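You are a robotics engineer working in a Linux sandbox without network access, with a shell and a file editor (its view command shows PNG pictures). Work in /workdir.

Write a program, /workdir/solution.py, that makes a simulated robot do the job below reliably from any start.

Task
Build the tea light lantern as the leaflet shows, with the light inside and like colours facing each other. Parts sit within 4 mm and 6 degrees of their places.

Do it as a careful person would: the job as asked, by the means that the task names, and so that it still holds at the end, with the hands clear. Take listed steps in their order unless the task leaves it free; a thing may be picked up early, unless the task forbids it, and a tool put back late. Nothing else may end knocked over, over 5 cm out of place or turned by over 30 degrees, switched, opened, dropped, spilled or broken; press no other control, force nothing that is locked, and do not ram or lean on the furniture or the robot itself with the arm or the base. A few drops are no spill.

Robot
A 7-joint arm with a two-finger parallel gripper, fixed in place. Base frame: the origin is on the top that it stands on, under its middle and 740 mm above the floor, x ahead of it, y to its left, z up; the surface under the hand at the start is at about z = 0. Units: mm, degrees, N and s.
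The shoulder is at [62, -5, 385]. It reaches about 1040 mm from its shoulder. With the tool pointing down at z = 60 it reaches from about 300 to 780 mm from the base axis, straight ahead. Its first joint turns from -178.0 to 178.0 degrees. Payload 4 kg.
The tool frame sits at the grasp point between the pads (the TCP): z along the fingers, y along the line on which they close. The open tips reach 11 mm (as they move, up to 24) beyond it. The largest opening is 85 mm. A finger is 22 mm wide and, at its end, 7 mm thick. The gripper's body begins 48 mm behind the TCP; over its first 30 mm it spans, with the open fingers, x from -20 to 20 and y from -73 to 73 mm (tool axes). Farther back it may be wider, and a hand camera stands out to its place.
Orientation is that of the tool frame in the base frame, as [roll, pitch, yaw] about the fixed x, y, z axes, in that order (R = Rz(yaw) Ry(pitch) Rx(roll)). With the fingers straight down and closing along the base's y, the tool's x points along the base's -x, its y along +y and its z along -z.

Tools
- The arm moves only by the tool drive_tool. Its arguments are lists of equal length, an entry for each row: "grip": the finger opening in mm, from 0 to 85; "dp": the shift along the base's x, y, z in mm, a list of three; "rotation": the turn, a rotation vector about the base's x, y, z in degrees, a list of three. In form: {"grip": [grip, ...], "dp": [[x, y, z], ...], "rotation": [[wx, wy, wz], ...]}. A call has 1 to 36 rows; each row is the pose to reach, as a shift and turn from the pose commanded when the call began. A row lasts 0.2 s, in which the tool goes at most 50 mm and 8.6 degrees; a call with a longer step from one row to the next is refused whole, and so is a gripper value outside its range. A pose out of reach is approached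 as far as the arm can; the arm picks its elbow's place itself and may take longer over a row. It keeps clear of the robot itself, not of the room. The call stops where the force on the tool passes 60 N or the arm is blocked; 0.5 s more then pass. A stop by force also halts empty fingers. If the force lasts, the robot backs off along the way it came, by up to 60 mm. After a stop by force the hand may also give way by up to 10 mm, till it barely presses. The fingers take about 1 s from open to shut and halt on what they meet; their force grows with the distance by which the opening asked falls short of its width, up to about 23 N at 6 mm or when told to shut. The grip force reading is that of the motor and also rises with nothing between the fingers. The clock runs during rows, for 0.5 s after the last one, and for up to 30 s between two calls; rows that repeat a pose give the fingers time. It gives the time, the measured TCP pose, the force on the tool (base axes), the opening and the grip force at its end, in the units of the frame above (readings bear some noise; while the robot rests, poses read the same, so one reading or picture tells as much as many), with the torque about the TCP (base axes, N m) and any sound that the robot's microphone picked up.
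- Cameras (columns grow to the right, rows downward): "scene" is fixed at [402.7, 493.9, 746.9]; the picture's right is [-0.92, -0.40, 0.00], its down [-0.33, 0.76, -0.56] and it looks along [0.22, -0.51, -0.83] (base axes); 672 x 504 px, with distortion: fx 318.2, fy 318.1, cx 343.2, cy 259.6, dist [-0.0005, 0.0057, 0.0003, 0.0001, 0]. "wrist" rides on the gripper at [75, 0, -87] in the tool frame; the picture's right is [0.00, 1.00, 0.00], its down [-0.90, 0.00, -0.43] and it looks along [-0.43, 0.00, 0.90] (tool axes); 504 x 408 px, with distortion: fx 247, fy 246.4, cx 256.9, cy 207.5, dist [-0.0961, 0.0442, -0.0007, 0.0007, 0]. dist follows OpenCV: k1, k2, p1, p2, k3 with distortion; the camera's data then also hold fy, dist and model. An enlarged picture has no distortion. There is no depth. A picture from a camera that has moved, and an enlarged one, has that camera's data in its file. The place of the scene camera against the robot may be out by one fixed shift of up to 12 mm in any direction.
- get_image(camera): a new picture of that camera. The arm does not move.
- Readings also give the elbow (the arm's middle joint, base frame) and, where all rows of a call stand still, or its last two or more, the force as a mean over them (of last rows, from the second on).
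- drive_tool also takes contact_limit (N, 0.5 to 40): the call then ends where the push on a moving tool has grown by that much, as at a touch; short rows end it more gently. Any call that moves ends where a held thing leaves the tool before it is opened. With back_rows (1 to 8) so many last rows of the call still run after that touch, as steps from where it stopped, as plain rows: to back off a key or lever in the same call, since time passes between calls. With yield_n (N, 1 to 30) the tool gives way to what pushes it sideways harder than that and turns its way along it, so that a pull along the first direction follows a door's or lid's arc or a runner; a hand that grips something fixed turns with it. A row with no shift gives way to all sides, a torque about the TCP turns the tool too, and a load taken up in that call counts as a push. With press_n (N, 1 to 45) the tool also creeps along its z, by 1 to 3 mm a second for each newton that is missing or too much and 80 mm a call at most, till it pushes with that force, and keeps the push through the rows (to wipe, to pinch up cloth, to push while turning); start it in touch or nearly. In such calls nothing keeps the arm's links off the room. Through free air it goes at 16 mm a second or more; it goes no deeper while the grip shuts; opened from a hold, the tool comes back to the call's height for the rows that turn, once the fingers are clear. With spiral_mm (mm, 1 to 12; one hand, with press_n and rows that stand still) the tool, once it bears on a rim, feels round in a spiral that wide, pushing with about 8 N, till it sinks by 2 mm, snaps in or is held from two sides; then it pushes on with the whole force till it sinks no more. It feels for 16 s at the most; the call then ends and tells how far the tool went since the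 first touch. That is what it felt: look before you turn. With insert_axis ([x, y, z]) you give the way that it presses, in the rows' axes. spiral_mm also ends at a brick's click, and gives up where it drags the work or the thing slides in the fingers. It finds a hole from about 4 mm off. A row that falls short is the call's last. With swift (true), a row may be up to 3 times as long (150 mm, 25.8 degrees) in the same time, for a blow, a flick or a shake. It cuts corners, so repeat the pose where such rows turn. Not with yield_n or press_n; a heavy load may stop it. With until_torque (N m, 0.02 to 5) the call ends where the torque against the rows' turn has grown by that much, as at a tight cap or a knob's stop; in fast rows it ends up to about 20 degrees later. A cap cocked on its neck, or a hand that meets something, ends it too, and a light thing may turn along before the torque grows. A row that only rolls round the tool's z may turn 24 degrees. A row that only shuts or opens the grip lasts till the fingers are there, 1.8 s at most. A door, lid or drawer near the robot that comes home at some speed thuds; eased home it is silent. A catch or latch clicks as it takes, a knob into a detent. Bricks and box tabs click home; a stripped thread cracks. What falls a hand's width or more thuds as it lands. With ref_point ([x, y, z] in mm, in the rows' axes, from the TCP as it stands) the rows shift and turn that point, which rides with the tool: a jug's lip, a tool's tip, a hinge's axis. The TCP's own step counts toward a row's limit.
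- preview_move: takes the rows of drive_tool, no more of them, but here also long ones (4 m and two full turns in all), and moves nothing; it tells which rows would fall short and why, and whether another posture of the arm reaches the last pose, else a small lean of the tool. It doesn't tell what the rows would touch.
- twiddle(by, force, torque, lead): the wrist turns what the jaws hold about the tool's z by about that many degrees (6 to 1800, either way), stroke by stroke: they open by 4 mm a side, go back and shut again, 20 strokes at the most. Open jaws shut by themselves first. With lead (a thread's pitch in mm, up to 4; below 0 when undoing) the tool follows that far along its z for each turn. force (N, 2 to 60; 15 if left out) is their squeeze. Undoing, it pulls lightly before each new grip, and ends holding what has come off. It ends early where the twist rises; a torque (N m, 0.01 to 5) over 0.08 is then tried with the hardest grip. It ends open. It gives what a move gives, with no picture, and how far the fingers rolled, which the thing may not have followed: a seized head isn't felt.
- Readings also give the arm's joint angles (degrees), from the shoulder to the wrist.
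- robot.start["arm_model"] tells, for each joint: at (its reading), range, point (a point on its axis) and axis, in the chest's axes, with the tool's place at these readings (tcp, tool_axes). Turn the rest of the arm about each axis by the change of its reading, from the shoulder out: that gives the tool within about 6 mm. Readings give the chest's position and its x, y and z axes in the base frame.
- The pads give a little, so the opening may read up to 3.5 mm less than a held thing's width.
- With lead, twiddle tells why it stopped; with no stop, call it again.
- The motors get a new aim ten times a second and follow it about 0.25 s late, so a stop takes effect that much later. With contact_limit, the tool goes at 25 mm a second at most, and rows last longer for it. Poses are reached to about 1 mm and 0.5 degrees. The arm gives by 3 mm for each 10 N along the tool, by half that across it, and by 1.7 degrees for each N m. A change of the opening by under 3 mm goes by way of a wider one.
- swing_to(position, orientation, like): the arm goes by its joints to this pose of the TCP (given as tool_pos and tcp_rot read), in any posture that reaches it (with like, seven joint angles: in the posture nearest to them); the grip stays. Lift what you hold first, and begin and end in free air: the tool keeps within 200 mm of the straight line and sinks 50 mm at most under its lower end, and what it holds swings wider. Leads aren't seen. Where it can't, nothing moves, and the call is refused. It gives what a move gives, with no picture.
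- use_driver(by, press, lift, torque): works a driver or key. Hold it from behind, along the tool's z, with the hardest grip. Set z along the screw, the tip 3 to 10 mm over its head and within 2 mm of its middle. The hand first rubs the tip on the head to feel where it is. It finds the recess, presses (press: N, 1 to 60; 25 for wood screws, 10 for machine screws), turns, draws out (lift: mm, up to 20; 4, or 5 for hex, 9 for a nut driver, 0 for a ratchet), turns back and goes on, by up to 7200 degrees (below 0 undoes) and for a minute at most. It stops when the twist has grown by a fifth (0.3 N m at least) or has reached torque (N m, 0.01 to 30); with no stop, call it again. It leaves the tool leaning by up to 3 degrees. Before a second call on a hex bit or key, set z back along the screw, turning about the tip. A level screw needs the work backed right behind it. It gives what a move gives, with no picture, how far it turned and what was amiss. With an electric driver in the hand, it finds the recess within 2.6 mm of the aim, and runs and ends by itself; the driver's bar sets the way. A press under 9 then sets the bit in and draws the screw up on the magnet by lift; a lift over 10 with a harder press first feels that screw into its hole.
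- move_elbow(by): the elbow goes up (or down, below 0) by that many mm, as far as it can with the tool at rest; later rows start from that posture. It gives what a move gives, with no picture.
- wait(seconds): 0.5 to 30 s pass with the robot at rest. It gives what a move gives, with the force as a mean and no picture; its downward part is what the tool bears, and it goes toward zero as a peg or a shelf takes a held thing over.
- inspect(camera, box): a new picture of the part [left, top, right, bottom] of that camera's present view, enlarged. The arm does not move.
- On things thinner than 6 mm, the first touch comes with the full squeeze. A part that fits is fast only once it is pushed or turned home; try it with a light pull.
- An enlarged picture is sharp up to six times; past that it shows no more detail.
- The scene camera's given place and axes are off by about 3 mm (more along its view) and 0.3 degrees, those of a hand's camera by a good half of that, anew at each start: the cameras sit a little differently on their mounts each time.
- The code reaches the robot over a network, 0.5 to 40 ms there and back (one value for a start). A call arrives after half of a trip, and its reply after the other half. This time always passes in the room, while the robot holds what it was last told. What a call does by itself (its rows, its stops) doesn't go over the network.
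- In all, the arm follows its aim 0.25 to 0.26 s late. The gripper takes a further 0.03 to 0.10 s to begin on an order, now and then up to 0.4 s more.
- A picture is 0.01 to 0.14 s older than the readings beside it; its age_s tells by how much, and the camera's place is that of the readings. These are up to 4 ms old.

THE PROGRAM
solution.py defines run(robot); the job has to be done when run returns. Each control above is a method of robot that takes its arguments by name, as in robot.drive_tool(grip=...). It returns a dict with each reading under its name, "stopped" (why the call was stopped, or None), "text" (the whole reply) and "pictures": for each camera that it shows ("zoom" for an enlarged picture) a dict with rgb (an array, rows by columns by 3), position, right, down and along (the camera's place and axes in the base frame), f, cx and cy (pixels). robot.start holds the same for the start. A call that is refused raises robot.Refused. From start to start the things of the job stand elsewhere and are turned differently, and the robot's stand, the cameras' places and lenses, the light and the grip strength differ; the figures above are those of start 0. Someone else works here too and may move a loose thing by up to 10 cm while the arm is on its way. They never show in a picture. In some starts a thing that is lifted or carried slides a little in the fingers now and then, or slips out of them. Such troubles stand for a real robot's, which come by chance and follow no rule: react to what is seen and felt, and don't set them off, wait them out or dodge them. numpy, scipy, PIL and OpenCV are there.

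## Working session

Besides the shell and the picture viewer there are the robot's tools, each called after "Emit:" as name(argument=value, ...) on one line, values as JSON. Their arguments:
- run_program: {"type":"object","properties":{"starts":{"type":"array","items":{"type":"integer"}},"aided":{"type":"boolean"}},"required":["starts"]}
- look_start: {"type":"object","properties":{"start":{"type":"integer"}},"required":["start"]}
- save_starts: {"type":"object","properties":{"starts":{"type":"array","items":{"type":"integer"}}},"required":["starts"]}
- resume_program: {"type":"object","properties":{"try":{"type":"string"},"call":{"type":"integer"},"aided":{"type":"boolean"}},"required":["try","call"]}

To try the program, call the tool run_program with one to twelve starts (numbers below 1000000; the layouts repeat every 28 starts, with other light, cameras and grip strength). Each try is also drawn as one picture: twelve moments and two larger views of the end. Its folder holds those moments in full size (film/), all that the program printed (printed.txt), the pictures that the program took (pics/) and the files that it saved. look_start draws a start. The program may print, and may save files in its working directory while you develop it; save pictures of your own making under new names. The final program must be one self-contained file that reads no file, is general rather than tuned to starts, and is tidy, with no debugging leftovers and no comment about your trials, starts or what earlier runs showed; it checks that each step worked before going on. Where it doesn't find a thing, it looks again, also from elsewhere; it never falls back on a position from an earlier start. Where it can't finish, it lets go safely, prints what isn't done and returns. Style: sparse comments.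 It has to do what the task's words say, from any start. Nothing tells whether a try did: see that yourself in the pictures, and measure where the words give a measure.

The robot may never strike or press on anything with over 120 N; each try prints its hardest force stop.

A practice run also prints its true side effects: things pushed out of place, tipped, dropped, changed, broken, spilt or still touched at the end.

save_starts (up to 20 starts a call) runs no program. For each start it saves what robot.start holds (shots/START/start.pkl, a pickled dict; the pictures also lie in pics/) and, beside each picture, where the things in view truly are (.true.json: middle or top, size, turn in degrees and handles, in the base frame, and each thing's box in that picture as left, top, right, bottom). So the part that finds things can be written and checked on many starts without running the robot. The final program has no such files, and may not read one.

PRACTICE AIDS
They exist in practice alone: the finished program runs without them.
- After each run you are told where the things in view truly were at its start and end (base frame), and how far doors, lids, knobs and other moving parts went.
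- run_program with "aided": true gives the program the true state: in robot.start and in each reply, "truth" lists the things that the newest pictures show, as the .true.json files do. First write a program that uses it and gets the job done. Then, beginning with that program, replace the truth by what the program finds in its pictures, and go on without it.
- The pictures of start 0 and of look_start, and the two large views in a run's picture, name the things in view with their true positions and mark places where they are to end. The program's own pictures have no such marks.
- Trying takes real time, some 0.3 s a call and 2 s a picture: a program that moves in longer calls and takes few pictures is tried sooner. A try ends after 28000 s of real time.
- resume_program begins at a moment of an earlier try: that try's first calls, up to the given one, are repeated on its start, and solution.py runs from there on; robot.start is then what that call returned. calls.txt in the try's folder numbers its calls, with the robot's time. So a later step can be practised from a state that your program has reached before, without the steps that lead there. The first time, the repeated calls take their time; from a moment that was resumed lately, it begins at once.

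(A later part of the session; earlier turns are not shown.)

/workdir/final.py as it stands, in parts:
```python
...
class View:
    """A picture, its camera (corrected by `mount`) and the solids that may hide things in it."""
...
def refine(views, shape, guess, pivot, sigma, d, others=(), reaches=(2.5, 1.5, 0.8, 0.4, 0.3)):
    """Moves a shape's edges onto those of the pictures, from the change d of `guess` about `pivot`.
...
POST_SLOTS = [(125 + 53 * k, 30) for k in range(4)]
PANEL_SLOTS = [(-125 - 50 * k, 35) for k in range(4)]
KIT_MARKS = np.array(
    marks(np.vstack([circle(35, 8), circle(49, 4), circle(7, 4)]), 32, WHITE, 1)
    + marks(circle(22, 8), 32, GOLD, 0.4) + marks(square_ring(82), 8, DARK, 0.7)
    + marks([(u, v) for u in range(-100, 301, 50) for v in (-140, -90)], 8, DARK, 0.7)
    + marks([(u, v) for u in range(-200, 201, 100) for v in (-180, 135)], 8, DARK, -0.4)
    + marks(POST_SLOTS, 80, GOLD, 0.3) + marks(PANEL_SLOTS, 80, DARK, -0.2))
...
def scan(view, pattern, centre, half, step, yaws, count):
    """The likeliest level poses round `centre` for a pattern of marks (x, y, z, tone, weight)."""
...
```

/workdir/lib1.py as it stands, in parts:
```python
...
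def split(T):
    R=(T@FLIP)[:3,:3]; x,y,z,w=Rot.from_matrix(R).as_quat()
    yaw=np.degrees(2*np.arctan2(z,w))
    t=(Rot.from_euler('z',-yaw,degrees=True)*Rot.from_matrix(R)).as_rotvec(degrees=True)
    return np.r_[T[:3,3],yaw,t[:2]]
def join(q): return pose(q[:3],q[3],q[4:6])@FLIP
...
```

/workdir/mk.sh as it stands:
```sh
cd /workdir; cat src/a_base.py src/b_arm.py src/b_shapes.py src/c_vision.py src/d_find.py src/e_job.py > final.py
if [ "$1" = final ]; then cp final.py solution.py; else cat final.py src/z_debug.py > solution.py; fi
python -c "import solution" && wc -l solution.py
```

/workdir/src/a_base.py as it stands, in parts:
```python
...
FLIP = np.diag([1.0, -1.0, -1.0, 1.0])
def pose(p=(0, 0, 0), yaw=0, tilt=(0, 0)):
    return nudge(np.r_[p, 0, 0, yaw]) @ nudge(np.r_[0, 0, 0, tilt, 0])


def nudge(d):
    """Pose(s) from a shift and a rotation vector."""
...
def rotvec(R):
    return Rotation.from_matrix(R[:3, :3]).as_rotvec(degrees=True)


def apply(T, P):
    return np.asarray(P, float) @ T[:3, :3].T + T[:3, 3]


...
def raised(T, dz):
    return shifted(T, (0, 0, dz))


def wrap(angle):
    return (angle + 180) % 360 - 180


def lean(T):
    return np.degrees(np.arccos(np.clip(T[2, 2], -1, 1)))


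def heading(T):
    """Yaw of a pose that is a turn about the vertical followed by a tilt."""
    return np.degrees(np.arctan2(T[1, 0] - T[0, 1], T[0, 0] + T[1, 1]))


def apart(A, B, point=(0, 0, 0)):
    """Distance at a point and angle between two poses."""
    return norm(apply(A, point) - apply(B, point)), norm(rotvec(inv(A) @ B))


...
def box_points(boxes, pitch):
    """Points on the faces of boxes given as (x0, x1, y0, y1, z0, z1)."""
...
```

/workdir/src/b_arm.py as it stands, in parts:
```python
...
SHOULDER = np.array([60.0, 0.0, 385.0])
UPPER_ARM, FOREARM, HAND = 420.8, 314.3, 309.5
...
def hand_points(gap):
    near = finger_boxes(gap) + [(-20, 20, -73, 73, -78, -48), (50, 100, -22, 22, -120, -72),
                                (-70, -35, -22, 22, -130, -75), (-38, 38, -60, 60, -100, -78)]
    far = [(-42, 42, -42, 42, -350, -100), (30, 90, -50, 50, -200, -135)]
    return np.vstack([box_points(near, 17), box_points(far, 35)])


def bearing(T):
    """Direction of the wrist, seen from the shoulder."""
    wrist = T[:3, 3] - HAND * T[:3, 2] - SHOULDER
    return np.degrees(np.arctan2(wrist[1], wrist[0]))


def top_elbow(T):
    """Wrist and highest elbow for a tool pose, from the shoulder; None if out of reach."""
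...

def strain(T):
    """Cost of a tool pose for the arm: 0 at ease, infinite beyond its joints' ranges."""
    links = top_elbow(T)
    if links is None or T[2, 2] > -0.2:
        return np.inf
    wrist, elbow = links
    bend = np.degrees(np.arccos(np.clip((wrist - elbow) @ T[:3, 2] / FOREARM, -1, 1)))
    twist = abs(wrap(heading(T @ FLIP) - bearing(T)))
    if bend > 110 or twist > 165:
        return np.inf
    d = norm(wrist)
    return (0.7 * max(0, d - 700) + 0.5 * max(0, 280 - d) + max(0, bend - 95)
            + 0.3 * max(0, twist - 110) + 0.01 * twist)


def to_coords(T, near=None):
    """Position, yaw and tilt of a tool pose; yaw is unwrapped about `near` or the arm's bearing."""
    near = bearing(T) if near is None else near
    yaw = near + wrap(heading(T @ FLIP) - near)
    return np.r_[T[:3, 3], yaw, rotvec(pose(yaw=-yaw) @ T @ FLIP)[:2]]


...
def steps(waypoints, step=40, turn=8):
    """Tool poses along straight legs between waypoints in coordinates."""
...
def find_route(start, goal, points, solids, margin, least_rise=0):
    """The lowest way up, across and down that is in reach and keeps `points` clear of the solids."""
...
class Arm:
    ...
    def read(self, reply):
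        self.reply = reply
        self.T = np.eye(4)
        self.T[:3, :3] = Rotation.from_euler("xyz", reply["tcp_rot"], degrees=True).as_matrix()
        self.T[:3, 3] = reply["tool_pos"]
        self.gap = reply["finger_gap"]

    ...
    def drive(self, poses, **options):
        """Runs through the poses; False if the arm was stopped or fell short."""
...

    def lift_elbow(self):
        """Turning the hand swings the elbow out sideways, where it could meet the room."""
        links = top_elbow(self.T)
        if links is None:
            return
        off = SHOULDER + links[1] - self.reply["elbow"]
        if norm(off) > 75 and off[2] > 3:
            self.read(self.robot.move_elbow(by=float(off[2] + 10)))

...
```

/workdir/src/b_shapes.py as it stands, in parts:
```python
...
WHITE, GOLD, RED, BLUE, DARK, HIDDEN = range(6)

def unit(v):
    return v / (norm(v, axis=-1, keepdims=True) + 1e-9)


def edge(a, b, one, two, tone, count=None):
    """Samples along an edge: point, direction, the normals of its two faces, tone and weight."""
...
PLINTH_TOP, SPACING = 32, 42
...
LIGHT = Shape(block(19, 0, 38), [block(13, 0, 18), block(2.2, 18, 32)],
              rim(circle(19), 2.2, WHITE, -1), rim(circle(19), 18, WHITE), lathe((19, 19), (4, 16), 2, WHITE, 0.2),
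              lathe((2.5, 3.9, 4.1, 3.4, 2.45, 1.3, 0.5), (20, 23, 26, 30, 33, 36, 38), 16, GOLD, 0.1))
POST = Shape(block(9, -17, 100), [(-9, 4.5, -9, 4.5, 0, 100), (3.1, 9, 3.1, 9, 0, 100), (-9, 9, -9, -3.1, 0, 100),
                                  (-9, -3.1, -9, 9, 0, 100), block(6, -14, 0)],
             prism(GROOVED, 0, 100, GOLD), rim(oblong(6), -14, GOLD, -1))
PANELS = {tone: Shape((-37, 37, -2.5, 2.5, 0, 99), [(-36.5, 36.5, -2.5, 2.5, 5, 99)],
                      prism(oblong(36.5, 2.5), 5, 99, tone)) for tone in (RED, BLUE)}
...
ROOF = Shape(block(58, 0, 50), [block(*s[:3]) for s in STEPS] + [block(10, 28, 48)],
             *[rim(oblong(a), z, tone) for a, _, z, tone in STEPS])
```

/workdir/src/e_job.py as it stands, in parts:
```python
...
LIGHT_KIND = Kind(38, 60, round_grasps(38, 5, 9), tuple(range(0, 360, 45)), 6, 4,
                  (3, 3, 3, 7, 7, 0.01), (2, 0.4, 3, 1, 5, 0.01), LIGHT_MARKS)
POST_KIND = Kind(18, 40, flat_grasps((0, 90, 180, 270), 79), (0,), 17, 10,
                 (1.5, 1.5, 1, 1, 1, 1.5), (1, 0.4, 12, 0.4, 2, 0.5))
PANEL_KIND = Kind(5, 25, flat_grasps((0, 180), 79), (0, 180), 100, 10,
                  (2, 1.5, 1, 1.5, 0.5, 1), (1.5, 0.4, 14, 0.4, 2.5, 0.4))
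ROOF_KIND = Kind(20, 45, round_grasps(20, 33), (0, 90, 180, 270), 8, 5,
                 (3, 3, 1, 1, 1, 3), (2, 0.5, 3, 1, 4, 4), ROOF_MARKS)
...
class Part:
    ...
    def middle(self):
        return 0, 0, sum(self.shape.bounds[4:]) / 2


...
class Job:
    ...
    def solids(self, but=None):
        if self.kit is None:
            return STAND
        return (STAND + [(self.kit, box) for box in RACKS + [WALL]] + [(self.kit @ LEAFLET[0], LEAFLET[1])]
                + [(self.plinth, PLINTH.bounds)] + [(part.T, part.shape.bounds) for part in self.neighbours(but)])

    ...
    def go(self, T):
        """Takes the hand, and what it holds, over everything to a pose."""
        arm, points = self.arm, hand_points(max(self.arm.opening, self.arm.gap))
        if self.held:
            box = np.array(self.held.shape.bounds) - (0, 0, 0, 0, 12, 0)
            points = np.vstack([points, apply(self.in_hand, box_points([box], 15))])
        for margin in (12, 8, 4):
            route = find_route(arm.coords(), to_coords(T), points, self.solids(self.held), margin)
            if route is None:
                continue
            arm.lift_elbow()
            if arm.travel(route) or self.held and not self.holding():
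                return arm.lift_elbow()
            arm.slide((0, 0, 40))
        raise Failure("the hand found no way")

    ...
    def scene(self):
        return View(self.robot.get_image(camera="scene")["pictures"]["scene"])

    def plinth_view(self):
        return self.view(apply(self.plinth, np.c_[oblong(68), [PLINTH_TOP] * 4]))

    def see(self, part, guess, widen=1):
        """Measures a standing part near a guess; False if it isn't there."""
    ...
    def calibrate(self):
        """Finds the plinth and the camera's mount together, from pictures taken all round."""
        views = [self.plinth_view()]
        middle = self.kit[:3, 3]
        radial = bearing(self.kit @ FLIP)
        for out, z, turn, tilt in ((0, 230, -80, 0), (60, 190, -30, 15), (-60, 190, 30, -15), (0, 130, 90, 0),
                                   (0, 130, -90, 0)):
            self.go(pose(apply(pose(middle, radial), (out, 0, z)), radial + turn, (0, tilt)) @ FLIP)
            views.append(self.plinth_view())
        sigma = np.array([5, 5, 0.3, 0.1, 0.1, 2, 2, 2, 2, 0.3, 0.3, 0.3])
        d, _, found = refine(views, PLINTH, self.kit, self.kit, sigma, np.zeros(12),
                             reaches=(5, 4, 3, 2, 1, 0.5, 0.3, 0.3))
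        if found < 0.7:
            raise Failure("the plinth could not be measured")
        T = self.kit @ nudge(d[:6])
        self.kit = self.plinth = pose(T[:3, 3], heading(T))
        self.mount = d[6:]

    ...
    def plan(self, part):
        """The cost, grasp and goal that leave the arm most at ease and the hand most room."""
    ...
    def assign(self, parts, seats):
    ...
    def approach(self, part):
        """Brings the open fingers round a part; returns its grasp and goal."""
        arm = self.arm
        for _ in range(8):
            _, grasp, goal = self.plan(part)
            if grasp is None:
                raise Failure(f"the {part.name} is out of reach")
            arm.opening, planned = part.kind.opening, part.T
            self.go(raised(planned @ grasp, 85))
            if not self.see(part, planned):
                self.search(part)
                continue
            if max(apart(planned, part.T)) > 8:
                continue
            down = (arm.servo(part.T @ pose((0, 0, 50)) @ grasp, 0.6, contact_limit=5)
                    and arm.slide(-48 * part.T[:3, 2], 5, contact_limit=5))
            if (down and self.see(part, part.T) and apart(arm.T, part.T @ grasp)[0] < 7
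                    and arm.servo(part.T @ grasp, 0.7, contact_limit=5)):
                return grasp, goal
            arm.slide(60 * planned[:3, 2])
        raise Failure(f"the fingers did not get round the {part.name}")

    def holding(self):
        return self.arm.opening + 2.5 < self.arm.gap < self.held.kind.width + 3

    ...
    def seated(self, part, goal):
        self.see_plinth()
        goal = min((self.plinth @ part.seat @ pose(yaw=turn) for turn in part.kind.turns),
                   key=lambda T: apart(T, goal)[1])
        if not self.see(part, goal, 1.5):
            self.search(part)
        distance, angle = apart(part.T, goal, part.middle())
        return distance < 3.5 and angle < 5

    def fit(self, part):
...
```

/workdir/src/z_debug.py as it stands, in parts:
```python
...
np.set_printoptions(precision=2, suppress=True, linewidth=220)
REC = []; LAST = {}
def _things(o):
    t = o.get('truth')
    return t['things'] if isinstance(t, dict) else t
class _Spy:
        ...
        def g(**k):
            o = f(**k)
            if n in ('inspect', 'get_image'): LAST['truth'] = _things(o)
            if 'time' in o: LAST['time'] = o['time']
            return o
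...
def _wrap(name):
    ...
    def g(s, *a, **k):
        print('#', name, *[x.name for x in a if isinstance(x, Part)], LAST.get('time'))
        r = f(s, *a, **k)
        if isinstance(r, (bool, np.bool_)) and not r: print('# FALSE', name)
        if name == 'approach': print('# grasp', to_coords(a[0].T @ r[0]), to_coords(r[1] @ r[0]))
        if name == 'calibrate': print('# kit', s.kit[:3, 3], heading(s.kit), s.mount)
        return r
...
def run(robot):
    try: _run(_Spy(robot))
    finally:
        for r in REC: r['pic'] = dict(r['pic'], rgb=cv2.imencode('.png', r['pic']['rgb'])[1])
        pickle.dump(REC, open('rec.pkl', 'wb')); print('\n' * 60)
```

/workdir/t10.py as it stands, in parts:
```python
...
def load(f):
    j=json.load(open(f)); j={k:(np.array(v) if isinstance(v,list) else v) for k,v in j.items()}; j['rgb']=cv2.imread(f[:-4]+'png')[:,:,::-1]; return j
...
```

```bash
cd /workdir; python - <<'E'
s=open('src/b_arm.py').read()
a=s.index('def strain(T):'); b=s.index('def to_coords')
s=s[:a]+'''def strain(T):
    """Cost of a tool pose for the arm: 0 at ease, infinite beyond its joints' ranges."""
    links = top_elbow(T)
    if links is None or T[2, 2] > -0.2:
        return np.inf
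    wrist, elbow = links
    x, y, z = (wrist - elbow) / FOREARM
    c, s = wrist[:2] / np.hypot(*wrist[:2])
    R = np.array([(c * z, s * z, -c * x - s * y), (-s, c, 0), (x, y, z)]) @ T[:3, :3]
    droop, bend = np.degrees([np.arcsin(R[0, 2]), np.arccos(min(R[2, 2], 1))])
    twist = abs(wrap(180 - heading(R)) + np.degrees(np.arctan2(R[1, 2], max(R[0, 2], 0.2))))
    if bend > 110 or twist > 160 or droop < -10:  # bent backwards, the wrist would flip over
        return np.inf
    d = norm(wrist)
    return (0.7 * max(0, d - 700) + 0.5 * max(0, 280 - d) + max(0, bend - 95) + 0.8 * max(0, 10 - droop)
            + 0.3 * max(0, twist - 110) + 0.01 * twist)


'''+s[b:]
a=s.index('    def lift_elbow(self):')
s=s[:a]+'''    def foresee(self, joints, T):
        """The joint angles and the elbow after a short move to T, by the least change of the joints."""
        model = self.robot.start["arm_model"]
        for _ in range(3):
            M, points, axes = pose(self.robot.start["chest position"]), [], []
            for point, axis, turn in zip(model["point"], unit(np.array(model["axis"])), joints - model["at"]):
                points.append(apply(M, point))
                axes.append(M[:3, :3] @ axis)
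                M = M @ nudge(np.r_[point, turn * axis]) @ pose(-np.array(point))
            tcp, R = apply(M, model["tcp"]), M[:3, :3] @ np.transpose(model["tool_axes"])
            jacobian = np.c_[np.radians(np.cross(axes, tcp - points)), axes].T
            joints = joints + np.linalg.pinv(jacobian) @ np.r_[T[:3, 3] - tcp, rotvec(T[:3, :3] @ R.T)]
        return joints, points[3]

    def lift_elbow(self):
        """Turning the hand swings the elbow out sideways, where it could meet the room."""
        off = elbow_off(self.T, self.reply["elbow"])
        if norm(off) > 70 and off[2] > 3:
            self.read(self.robot.move_elbow(by=float(off[2] + 10)))

    def travel(self, waypoints):
        """Follows a route, with halts to keep the elbow up; False if the arm was stopped."""
        self.lift_elbow()
        piece, joints = [], np.array(self.reply["joint angles"])
        for T in steps(waypoints) or [self.aim]:
            piece.append(T)
            joints, elbow = self.foresee(joints, T)
            if norm(elbow_off(T, elbow)) > 95 and len(piece) > 1:
                if not self.drive(piece):
                    return False
                self.lift_elbow()
                piece, joints = [], np.array(self.reply["joint angles"])
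        return self.drive(piece + [T])
'''
s=s.replace('''def strain(T):''','''def elbow_off(T, elbow):
    links = top_elbow(T)
    return np.zeros(3) if links is None else SHOULDER + links[1] - elbow


def strain(T):''')
open('src/b_arm.py','w').write(s)
s=open('src/b_shapes.py').read()
u='''def unit(v):
    return v / (norm(v, axis=-1, keepdims=True) + 1e-9)


'''
s=s.replace(u,''); open('src/b_shapes.py','w').write(s)
s=open('src/a_base.py').read()
s=s.replace('def wrap(angle):',u+'def wrap(angle):'); open('src/a_base.py','w').write(s)
s=open('src/e_job.py').read()
s=s.replace('''            arm.lift_elbow()
            if arm.travel(route) or self.held and not self.holding():
                return arm.lift_elbow()
''','''            if arm.travel(route) or self.held and not self.holding():
                return
''')
a=s.index('        middle = self.kit[:3, 3]'); b=s.index('        d, _, found = refine(views')
s=s[:a]+'''        centre = pose(self.kit[:3, 3], bearing(self.kit @ FLIP))
        for x, y, z, turn, tilt in ((100, 0, 230, 90, 0), (-130, 0, 230, 90, 0), (0, 0, 130, 90, 0),
                                    (-60, 0, 190, 30, -15), (60, 0, 190, -30, 15), (0, 0, 130, -90, 0)):
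            T = centre @ pose((x, y, z), turn, (0, tilt)) @ FLIP
            if strain(T) < np.inf:
                self.go(T)
                views.append(self.plinth_view())
        sigma = np.array([5, 5, 0.15, 0.1, 0.1, 2, 2, 2, 2, 0.3, 0.3, 0.3])
'''+s[b:]
s=s.replace('''        distance, angle = apart(part.T, goal, part.middle())
        return distance < 3.5 and angle < 5
''','''        off = apply(part.T, part.middle()) - apply(goal, part.middle())
        return norm(off[:2]) < 3 and off[2] < 5.5 and apart(part.T, goal)[1] < 3.5
''').replace("if not self.see(part, goal, 1.5):","if not self.see(part, goal):")
s=s.replace('''            if not self.see(part, planned):
''','''            arm.lift_elbow()
            if not self.see(part, planned):
''')
open('src/e_job.py','w').write(s)
s=open('src/z_debug.py').read()
s=s.replace("REC = []; LAST = {}","""REC = []; LAST = {}
_print = print; _LOG = []
def print(*a): _LOG.append(' '.join(map(str, a)))""")
s=s.replace("pickle.dump(REC, open('rec.pkl', 'wb')); print('\\n' * 60)","""pickle.dump(REC, open('rec.pkl', 'wb')); open('log.txt', 'w').write('\\n'.join(_LOG) + '\\n')
        _print(*[l for l in _LOG if l[:3] in ('The', 'Sto')], 'FALSE:', *[l[8:] for l in _LOG if l[:7] == '# FALSE'])""")
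s=s.replace("print('# FALSE', name)","print('# FALSE', name + '/' + (s.held.name if s.held else ''))")
open('src/z_debug.py','w').write(s)
E
sh mk.sh; cat > t12.py <<'E'
import final as f, numpy as np, pickle, glob, json, time
from final import *
np.set_printoptions(precision=1,suppress=True,linewidth=220)
class R: pass
for d in sorted(glob.glob('/workdir/shots/*'),key=lambda d:int(d.split('/')[-1])):
    s=pickle.load(open(d+'/start.pkl','rb')); tr=json.load(open(glob.glob(d+'/pics/*scene.true.json')[0])); tr=tr['things'] if isinstance(tr,dict) else tr
    r=R(); r.start=s; j=Job(r); g=lambda n:next((t for t in tr if n in t['name']),None)
    K=scan(View(s['pictures']['scene']),KIT_MARKS,(300,0),650,5,range(0,360,15),1)[0][1]
    ps=min([t for t in tr if 'post' in t['name']],key=lambda t:norm(K[:2,3]-t['centre'][:2])); K=pose(ps['centre'][:2]+[0],ps['yaw'])@pose((-125,-30,0)); j.kit=j.plinth=K
    posts = [Part("post", POST_KIND, POST, K @ pose((*slot, 28))) for slot in POST_SLOTS]
    panels = [Part("panel", PANEL_KIND, PANELS[RED], K @ pose((*slot, 8), 90)) for slot in PANEL_SLOTS]
    light, roof = Part("tea light", LIGHT_KIND, LIGHT,pose(np.array(g('tea light')['centre'])-[0,0,19])), Part("roof", ROOF_KIND, ROOF,pose(np.array(g('roof')['centre'])-[0,0,25],g('roof')['yaw']))
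    j.parts=[light,*posts,*panels,roof]
    def seats(x, y, *turns): return [pose(yaw=turn) @ pose((x, y, PLINTH_TOP)) for turn in turns]
    o=[]; t0=time.time()
    for parts,places in [([light], seats(0, 0, 0)),(posts, seats(-SPACING, -SPACING, 0, 90, 180, 270)),(panels[::2], seats(0, -SPACING, 0, 180)),(panels[1::2], seats(0, -SPACING, 90, 270)),([roof], [pose((0, 0,124))])]:
        j.assign(parts,places)
        while parts:
            parts=sorted(parts,key=lambda p:-j.plan(p)[0]); p=parts.pop(); c,gr,goal=j.plan(p)
            if gr is None: o.append('NONE'); continue
            j.arm.opening=p.kind.opening; pts=np.vstack([hand_points(p.kind.opening),apply(inv(gr),box_points([np.array(p.shape.bounds)-(0,0,0,0,12,0)],15))])
            rt=find_route(to_coords(raised(p.T@gr,45)),to_coords(raised(goal@gr,p.kind.entry+28)),pts,j.solids(p),12)
            o.append('%3.0f/%2.0f/%s'%(c,lean(gr@FLIP),'NO' if rt is None else '%3.0f%s'%(rt[1][2]-gr[2,3],'*' if len(rt)>4 else ' '))); p.T=goal
    print(d[-2:],K[:2,3].round(),'%4.0f'%heading(K),*o,'%.0fs'%(time.time()-t0))
E
python t12.py
```

```text
1143 solution.py
/0 [500. 265.] -180   3/ 5/ 75*   1/ 0/133    2/ 0/103    6/ 5/133    6/ 5/103   21/ 5/173   25/ 0/143*   3/ 0/143   60/25/ 98*  13/20/173  4s
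/1 [550. 185.]    0  28/25/ 83*   6/ 5/133   12/15/193    9/ 5/103   20/25/103   16/ 0/173   25/ 0/143*   3/ 0/173    5/ 0/113    3/ 5/173  7s
/2 [500. 185.]    0   1/ 0/ 83    4/ 5/193    6/ 5/133    3/ 0/103   11/15/103   19/ 0/173   25/ 0/143*   2/ 0/173    5/ 5/113    9/15/173  5s
/3 [500. 185.]    0  67/45/173*   4/ 5/193    6/ 5/133    3/ 0/103   11/15/103   19/ 0/173   25/ 0/143*   2/ 0/173    5/ 5/113    5/ 5/173  18s
/4 [550. 185.]    0   3/ 5/ 83    6/ 5/133   12/15/193    9/ 5/103   20/25/103   16/ 0/173   25/ 0/143*   3/ 0/173    5/ 0/113    3/ 5/173  4s
/5 [ 235. -500.]  -90   3/ 5/ 83*   5/ 5/133   11/15/193   12/10/103   20/25/103   16/ 0/173   25/ 0/143*   3/ 0/173    5/ 0/113    6/ 5/173  4s
/6 [550. 185.]    0  14/20/173    6/ 5/133   12/15/193    9/ 5/103   20/25/103   16/ 0/173   25/ 0/143*   3/ 0/173    5/ 0/113    0/ 0/173  7s
/8 [ 185. -450.]  -90   1/ 0/ 83    4/ 5/193    4/ 0/133    4/ 0/103   11/15/103   21/ 5/173   25/ 0/143*   4/ 0/173   11/10/113    8/10/173  4s
/9 [550. 235.]    0   0/ 0/ 81   10/ 0/133   12/15/193   13/15/103*  19/25/103   16/ 0/173   25/ 0/143*   2/ 0/113    2/ 0/173    3/ 5/173  4s
10 [550. 185.]    0   5/ 0/ 83    6/ 5/133   12/15/193    9/ 5/103   20/25/103   16/ 0/173   25/ 0/143*   3/ 0/173    5/ 0/113    3/ 5/173  5s
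11 [550. 185.]    0   2/ 0/ 83    6/ 5/133   12/15/193    9/ 5/103   20/25/103   16/ 0/173   25/ 0/143*   3/ 0/173    5/ 0/113    6/10/173  4s
12 [550.  85.]    0  15/20/173    2/ 0/133    6/10/193    4/ 0/103   18/20/103   20/ 5/173   25/ 0/143*   3/ 0/173   12/10/113    3/ 5/173  5s
13 [500. 235.]    0   1/ 0/ 83    7/10/193    9/10/133    5/ 0/103   14/15/103   16/ 0/173   25/ 0/143*   2/ 0/173    3/ 0/113    3/ 5/173  4s
14 [500. 265.] -180   1/ 0/ 83    1/ 0/133    2/ 0/103    6/ 5/133    6/ 5/103   21/ 5/173   25/ 0/143*   3/ 0/143   60/25/ 98*   9/15/173  5s
15 [450. 185.]    0   0/ 0/ 83    2/ 0/193    2/ 0/133    4/ 5/193    3/ 0/103   19/ 5/173   25/ 0/143*   5/ 0/173   30/10/113   12/20/173  5s
16 [550. 135.]    0  14/20/ 83*   3/ 0/133    7/10/193    4/ 0/103   16/20/103   18/ 0/173   25/ 0/143*   3/ 0/173    7/ 5/113    6/ 5/173  7s
17 [600.  85.]    0   2/ 0/ 83   14/10/193    4/ 0/103   16/15/133   27/30/103   16/ 0/173   25/ 0/143*   3/ 0/173    7/ 5/113    5/ 5/173  4s
18 [550. 235.]    0   5/ 5/109   10/ 0/133   12/15/193   13/15/103*  19/25/103   16/ 0/173   25/ 0/143*   2/ 0/113    2/ 0/173    2/ 0/173  4s
19 [550. 135.]    0   2/ 0/113    3/ 0/133    7/10/193    4/ 0/103   16/20/103   18/ 0/173   25/ 0/143*   3/ 0/173    7/ 5/113    6/10/173  4s
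20 [500. 135.]    0   0/ 0/ 83    1/ 0/193    2/ 0/133    8/10/193    4/ 0/103   21/ 5/173   25/ 0/143*   4/ 0/173    9/10/113    9/15/173  4s
21 [500. 185.]    0   2/ 0/ 83    4/ 5/193    6/ 5/133    3/ 0/103   11/15/103   19/ 0/173   25/ 0/143*   2/ 0/173    5/ 5/113    9/15/173  4s
22 [500. 185.]    0   2/ 0/109*   4/ 5/193    6/ 5/133    3/ 0/103   11/15/103   19/ 0/173   25/ 0/143*   2/ 0/173    5/ 5/113   12/15/173  4s
23 [500. 265.]  180   0/ 0/ 83    1/ 0/133    2/ 0/103    6/ 5/133    6/ 5/103   21/ 5/173   25/ 0/143*   3/ 0/143   60/25/ 98*   9/15/173  4s
24 [500. 265.]  180  26/40/139*   1/ 0/133    2/ 0/103    6/ 5/133    6/ 5/103   21/ 5/173   25/ 0/143*   3/ 0/143   60/25/ 98*   3/ 5/173  11s
25 [550. 185.]    0   6/10/ 83*   6/ 5/133   12/15/193    9/ 5/103   20/25/103   16/ 0/173   25/ 0/143*   3/ 0/173    5/ 0/113    2/ 0/173  4s
26 [500. 265.]  180  10/15/ 83    1/ 0/133    2/ 0/103    6/ 5/133    6/ 5/103   21/ 5/173   25/ 0/143*   3/ 0/143   60/25/ 98*   3/ 5/173  7s
27 [550. 185.]    0  12/15/ 83*   6/ 5/133   12/15/193    9/ 5/103   20/25/103   16/ 0/173   25/ 0/143*   3/ 0/173    5/ 0/113    3/ 5/173  4s
```

```bash
cd /workdir; ls; wc -l src/*; cat mk.sh; cat src/a_base.py src/b_arm.py
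```

```text
all.txt
data
dev.py
dimfit.py
final.py
lib0.py
lib1.py
lib2.py
mk.sh
mont.py
pics
runs
shots
show.py
solution.py
src
start0
t1.py
t10.py
t11.py
t12.py
t2.py
t3.py
t3h.py
t4.py
t5.py
t6.py
t7.py
t8.py
t9.py
t_ba.py
t_geo.py
t_null.py
t_null2.py
tab.py
tools.py
v
  102 src/a_base.py
  214 src/b_arm.py
   84 src/b_shapes.py
  190 src/c_vision.py
   47 src/d_find.py
  446 src/e_job.py
  117 src/exp1.py
   60 src/z_debug.py
 1260 total
cd /workdir; cat src/a_base.py src/b_arm.py src/b_shapes.py src/c_vision.py src/d_find.py src/e_job.py > final.py
if [ "$1" = final ]; then cp final.py solution.py; else cat final.py src/z_debug.py > solution.py; fi
python -c "import solution" && wc -l solution.py
"""Builds the tea light lantern: light, four posts, red panels, blue panels, roof.

Poses are 4x4 matrices in the base frame (mm, degrees). The kit frame has its origin under the
plinth's middle, x towards the rack of posts and y away from the leaflet.
"""
import itertools
from dataclasses import dataclass

import cv2
import numpy as np
from numpy.linalg import inv, norm
from scipy.interpolate import CubicSpline
from scipy.spatial.transform import Rotation

# ---------------------------------------------------------------- poses

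FLIP = np.diag([1.0, -1.0, -1.0, 1.0])


def pose(p=(0, 0, 0), yaw=0, tilt=(0, 0)):
    return nudge(np.r_[p, 0, 0, yaw]) @ nudge(np.r_[0, 0, 0, tilt, 0])


def nudge(d):
    """Pose(s) from a shift and a rotation vector."""
    d = np.asarray(d, float)
    T = np.tile(np.eye(4), d.shape[:-1] + (1, 1))
    T[..., :3, :3] = Rotation.from_rotvec(np.radians(d[..., 3:])).as_matrix()
    T[..., :3, 3] = d[..., :3]
    return T


def rotvec(R):
    return Rotation.from_matrix(R[:3, :3]).as_rotvec(degrees=True)


def apply(T, P):
    return np.asarray(P, float) @ T[:3, :3].T + T[:3, 3]


def shifted(T, d):
    T = T.copy()
    T[:3, 3] += d
    return T


def raised(T, dz):
    return shifted(T, (0, 0, dz))


def unit(v):
    return v / (norm(v, axis=-1, keepdims=True) + 1e-9)


def wrap(angle):
    return (angle + 180) % 360 - 180


def lean(T):
    return np.degrees(np.arccos(np.clip(T[2, 2], -1, 1)))


def heading(T):
    """Yaw of a pose that is a turn about the vertical followed by a tilt."""
    return np.degrees(np.arctan2(T[1, 0] - T[0, 1], T[0, 0] + T[1, 1]))


def apart(A, B, point=(0, 0, 0)):
    """Distance at a point and angle between two poses."""
    return norm(apply(A, point) - apply(B, point)), norm(rotvec(inv(A) @ B))


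def rigid(A):
    u, _, vt = np.linalg.svd(A)
    return u @ vt


def box_points(boxes, pitch):
    """Points on the faces of boxes given as (x0, x1, y0, y1, z0, z1)."""
    points = []
    for b in boxes:
        lo, hi = np.array(b[::2], float), np.array(b[1::2], float)
        axes = [np.linspace(a, c, 2 + int((c - a) / pitch)) for a, c in zip(lo, hi)]
        grid = np.stack(np.meshgrid(*axes), -1).reshape(-1, 3)
        points.append(grid[((grid == lo) | (grid == hi)).any(1)])
    return np.vstack(points)


def clearance(points, solids):
    """Least distance from points to solids, each a (pose, box); negative inside."""
    least = np.inf
    for T, b in solids:
        Q = (points - T[:3, 3]) @ T[:3, :3]
        out = np.maximum(np.array(b[::2]) - Q, Q - np.array(b[1::2]))
        least = min(least, (norm(np.maximum(out, 0), axis=1) + np.minimum(out.max(1), 0)).min())
    return least


class Failure(Exception):
    pass


# ---------------------------------------------------------------- the robot

SHOULDER = np.array([60.0, 0.0, 385.0])
UPPER_ARM, FOREARM, HAND = 420.8, 314.3, 309.5
STAND = [(np.eye(4), b) for b in ((-95, 130, -135, 225, 0, 102), (10, 110, -50, 50, 0, 440),
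                                  (-105, -15, 120, 210, 0, 900))]


def finger_reach(gap):
    """How far the finger tips stand out beyond the TCP."""
    return 24 - 57.15 * (0.996 - np.sqrt(1 - (gap / 114.3 - 0.088) ** 2))


def finger_boxes(gap):
    tip, half = finger_reach(gap), gap / 2
    one = [(-11, 11, half, half + 7.5, tip - 38, tip), (-12, 12, half + 5, half + 14, tip - 42, tip - 14),
           (-19, 19, half + 2, half + 30, -55, tip - 40)]
    return one + [(a, b, -d, -c, e, f) for a, b, c, d, e, f in one]


def hand_points(gap):
    near = finger_boxes(gap) + [(-20, 20, -73, 73, -78, -48), (50, 100, -22, 22, -120, -72),
                                (-70, -35, -22, 22, -130, -75), (-38, 38, -60, 60, -100, -78)]
    far = [(-42, 42, -42, 42, -350, -100), (30, 90, -50, 50, -200, -135)]
    return np.vstack([box_points(near, 17), box_points(far, 35)])


def bearing(T):
    """Direction of the wrist, seen from the shoulder."""
    wrist = T[:3, 3] - HAND * T[:3, 2] - SHOULDER
    return np.degrees(np.arctan2(wrist[1], wrist[0]))


def top_elbow(T):
    """Wrist and highest elbow for a tool pose, from the shoulder; None if out of reach."""
    wrist = T[:3, 3] - HAND * T[:3, 2] - SHOULDER
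    d = norm(wrist)
    if not 252 < d < 727 or np.hypot(*wrist[:2]) < 150:
        return None
    along = wrist / d
    up = np.array([0, 0, 1.0]) - along * along[2]
    a = (d * d + UPPER_ARM ** 2 - FOREARM ** 2) / (2 * d)
    return wrist, along * a + up / norm(up) * np.sqrt(UPPER_ARM ** 2 - a * a)


def elbow_off(T, elbow):
    links = top_elbow(T)
    return np.zeros(3) if links is None else SHOULDER + links[1] - elbow


def strain(T):
    """Cost of a tool pose for the arm: 0 at ease, infinite beyond its joints' ranges."""
    links = top_elbow(T)
    if links is None or T[2, 2] > -0.2:
        return np.inf
    wrist, elbow = links
    x, y, z = (wrist - elbow) / FOREARM
    c, s = wrist[:2] / np.hypot(*wrist[:2])
    R = np.array([(c * z, s * z, -c * x - s * y), (-s, c, 0), (x, y, z)]) @ T[:3, :3]
    droop, bend = np.degrees([np.arcsin(R[0, 2]), np.arccos(min(R[2, 2], 1))])
    twist = abs(wrap(180 - heading(R)) + np.degrees(np.arctan2(R[1, 2], max(R[0, 2], 0.2))))
    if bend > 110 or twist > 160 or droop < -10:  # bent backwards, the wrist would flip over
        return np.inf
    d = norm(wrist)
    return (0.7 * max(0, d - 700) + 0.5 * max(0, 280 - d) + max(0, bend - 95) + 0.8 * max(0, 10 - droop)
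            + 0.3 * max(0, twist - 110) + 0.01 * twist)


def to_coords(T, near=None):
    """Position, yaw and tilt of a tool pose; yaw is unwrapped about `near` or the arm's bearing."""
    near = bearing(T) if near is None else near
    yaw = near + wrap(heading(T @ FLIP) - near)
    return np.r_[T[:3, 3], yaw, rotvec(pose(yaw=-yaw) @ T @ FLIP)[:2]]


def from_coords(q):
    return pose(q[:3], q[3], q[4:]) @ FLIP


def steps(waypoints, step=40, turn=8):
    """Tool poses along straight legs between waypoints in coordinates."""
    poses = []
    for a, b in zip(waypoints, waypoints[1:]):
        n = int(np.ceil(max(norm(b[:3] - a[:3]) / step, norm(b[3:] - a[3:]) / turn) - 1e-6))
        poses += [from_coords(a + (b - a) * (i + 1) / n) for i in range(n)]
    return poses


def find_route(start, goal, points, solids, margin, least_rise=0):
    """The lowest way up, across and down that is in reach and keeps `points` clear of the solids."""
    def lifted(q, z):
        while z > q[2] and strain(from_coords(np.r_[q[:2], z, q[3:]])) == np.inf:
            z -= 15
        return np.r_[q[:2], max(z, q[2]), q[3:]]

    middle = (start[:2] + goal[:2]) / 2 - SHOULDER[:2]
    easy = SHOULDER[:2] + middle * 450 / norm(middle)
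    low = max(min(start[2], goal[2]), start[2] + least_rise if least_rise else 0)
    for z in low + np.arange(0, 301, 30):
        a, b = lifted(start, z), lifted(goal, z)
        stops = [[]] + [[np.r_[xy, z, start[3:]], np.r_[xy, z, goal[3:]]] for xy in (goal[:2], start[:2], easy)]
        for via in stops:
            across = [from_coords(a)] + steps([a] + via + [b], 18, 8)
            if any(strain(T) == np.inf for T in across[1:]):
                continue
            if all(clearance(np.vstack([apply(T, points) for T in across[k::4]]), solids) > margin
                   for k in range(min(4, len(across)))):
                return [start, a] + via + [b, goal]
    return None


class Arm:
    def __init__(self, robot):
        self.robot = robot
        self.read(robot.start)
        self.aim = self.T.copy()
        self.opening = 85.0
        self.yaw = bearing(self.T) + robot.start["joint angles"][6]

    def read(self, reply):
        self.reply = reply
        self.T = np.eye(4)
        self.T[:3, :3] = Rotation.from_euler("xyz", reply["tcp_rot"], degrees=True).as_matrix()
        self.T[:3, 3] = reply["tool_pos"]
        self.gap = reply["finger_gap"]

    def coords(self):
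        return to_coords(self.aim, self.yaw)

    def drive(self, poses, **options):
        """Runs through the poses; False if the arm was stopped or fell short."""
        for first in range(0, len(poses), 36):
            rows, begin = poses[first:first + 36], self.aim
            self.read(self.robot.drive_tool(
                grip=[float(self.opening)] * len(rows),
                dp=[(T[:3, 3] - begin[:3, 3]).tolist() for T in rows],
                rotation=[rotvec(T[:3, :3] @ begin[:3, :3].T).tolist() for T in rows], **options))
            short = "out of reach" in self.reply["text"] and norm(self.T[:3, 3] - rows[-1][:3, 3]) > 6
            done = not (self.reply["stopped"] or short)
            if not done:
                miss = [norm(T[:3, 3] - self.T[:3, 3]) + norm(rotvec(inv(T) @ self.T)) for T in rows]
                rows = rows[:int(np.argmin(miss)) + 1]
            for T in rows:
                self.yaw = to_coords(T, self.yaw)[3]
            self.aim = rows[-1].copy()
            if not done:
                way = self.aim[:3, 3] - begin[:3, 3]
                if "row's line" in (self.reply["stopped"] or "") and norm(way) > 0:
                    self.aim[:3, 3] += way * ((self.T[:3, 3] - self.aim[:3, 3]) @ way) / (way @ way)
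                else:
                    self.aim = self.T.copy()
                return False
        return True

    def follow(self, waypoints, step=40, **options):
        poses = steps(waypoints, step) or [self.aim]
        return self.drive(poses + poses[-1:], **options)

    def line(self, T, step=40, **options):
        return self.follow([self.coords(), to_coords(T, self.yaw)], step, **options)

    def slide(self, d, step=30, **options):
        return self.line(shifted(self.aim, d), step, **options)

    def servo(self, T, tolerance, point=(0, 0, 0), **options):
        """Corrects the aim until `point`, given in the tool frame, reads where T would put it."""
        for _ in range(7):
            at = apply(self.T, point)
            shift, turn = apply(T, point) - at, rotvec(T[:3, :3] @ self.T[:3, :3].T)
            if norm(shift[:2]) < tolerance and abs(shift[2]) < 1.5 and norm(turn) < 0.5:
                break
            gain = 1 if norm(shift) > 3 else 0.6
            move = nudge(np.r_[at + gain * shift, turn * (norm(turn) > 0.25)]) @ pose(-at)
            if not self.line(move @ self.aim, 12, **options):
                return False
        return True

    def grip(self, opening):
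        self.opening = opening
        self.drive([self.aim] * 2)

    def foresee(self, joints, T):
        """The joint angles and the elbow after a short move to T, by the least change of the joints."""
        model = self.robot.start["arm_model"]
        for _ in range(3):
            M, points, axes = pose(self.robot.start["chest position"]), [], []
            for point, axis, turn in zip(model["point"], unit(np.array(model["axis"])), joints - model["at"]):
                points.append(apply(M, point))
                axes.append(M[:3, :3] @ axis)
                M = M @ nudge(np.r_[point, turn * axis]) @ pose(-np.array(point))
            tcp, R = apply(M, model["tcp"]), M[:3, :3] @ np.transpose(model["tool_axes"])
            jacobian = np.c_[np.radians(np.cross(axes, tcp - points)), axes].T
            joints = joints + np.linalg.pinv(jacobian) @ np.r_[T[:3, 3] - tcp, rotvec(T[:3, :3] @ R.T)]
        return joints, points[3]

    def lift_elbow(self):
        """Turning the hand swings the elbow out sideways, where it could meet the room."""
        off = elbow_off(self.T, self.reply["elbow"])
        if norm(off) > 70 and off[2] > 3:
            self.read(self.robot.move_elbow(by=float(off[2] + 10)))

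    def travel(self, waypoints):
        """Follows a route, with halts to keep the elbow up; False if the arm was stopped."""
        self.lift_elbow()
        piece, joints = [], np.array(self.reply["joint angles"])
        for T in steps(waypoints) or [self.aim]:
            piece.append(T)
            joints, elbow = self.foresee(joints, T)
            if norm(elbow_off(T, elbow)) > 95 and len(piece) > 1:
                if not self.drive(piece):
                    return False
                self.lift_elbow()
                piece, joints = [], np.array(self.reply["joint angles"])
        return self.drive(piece + [T])
```

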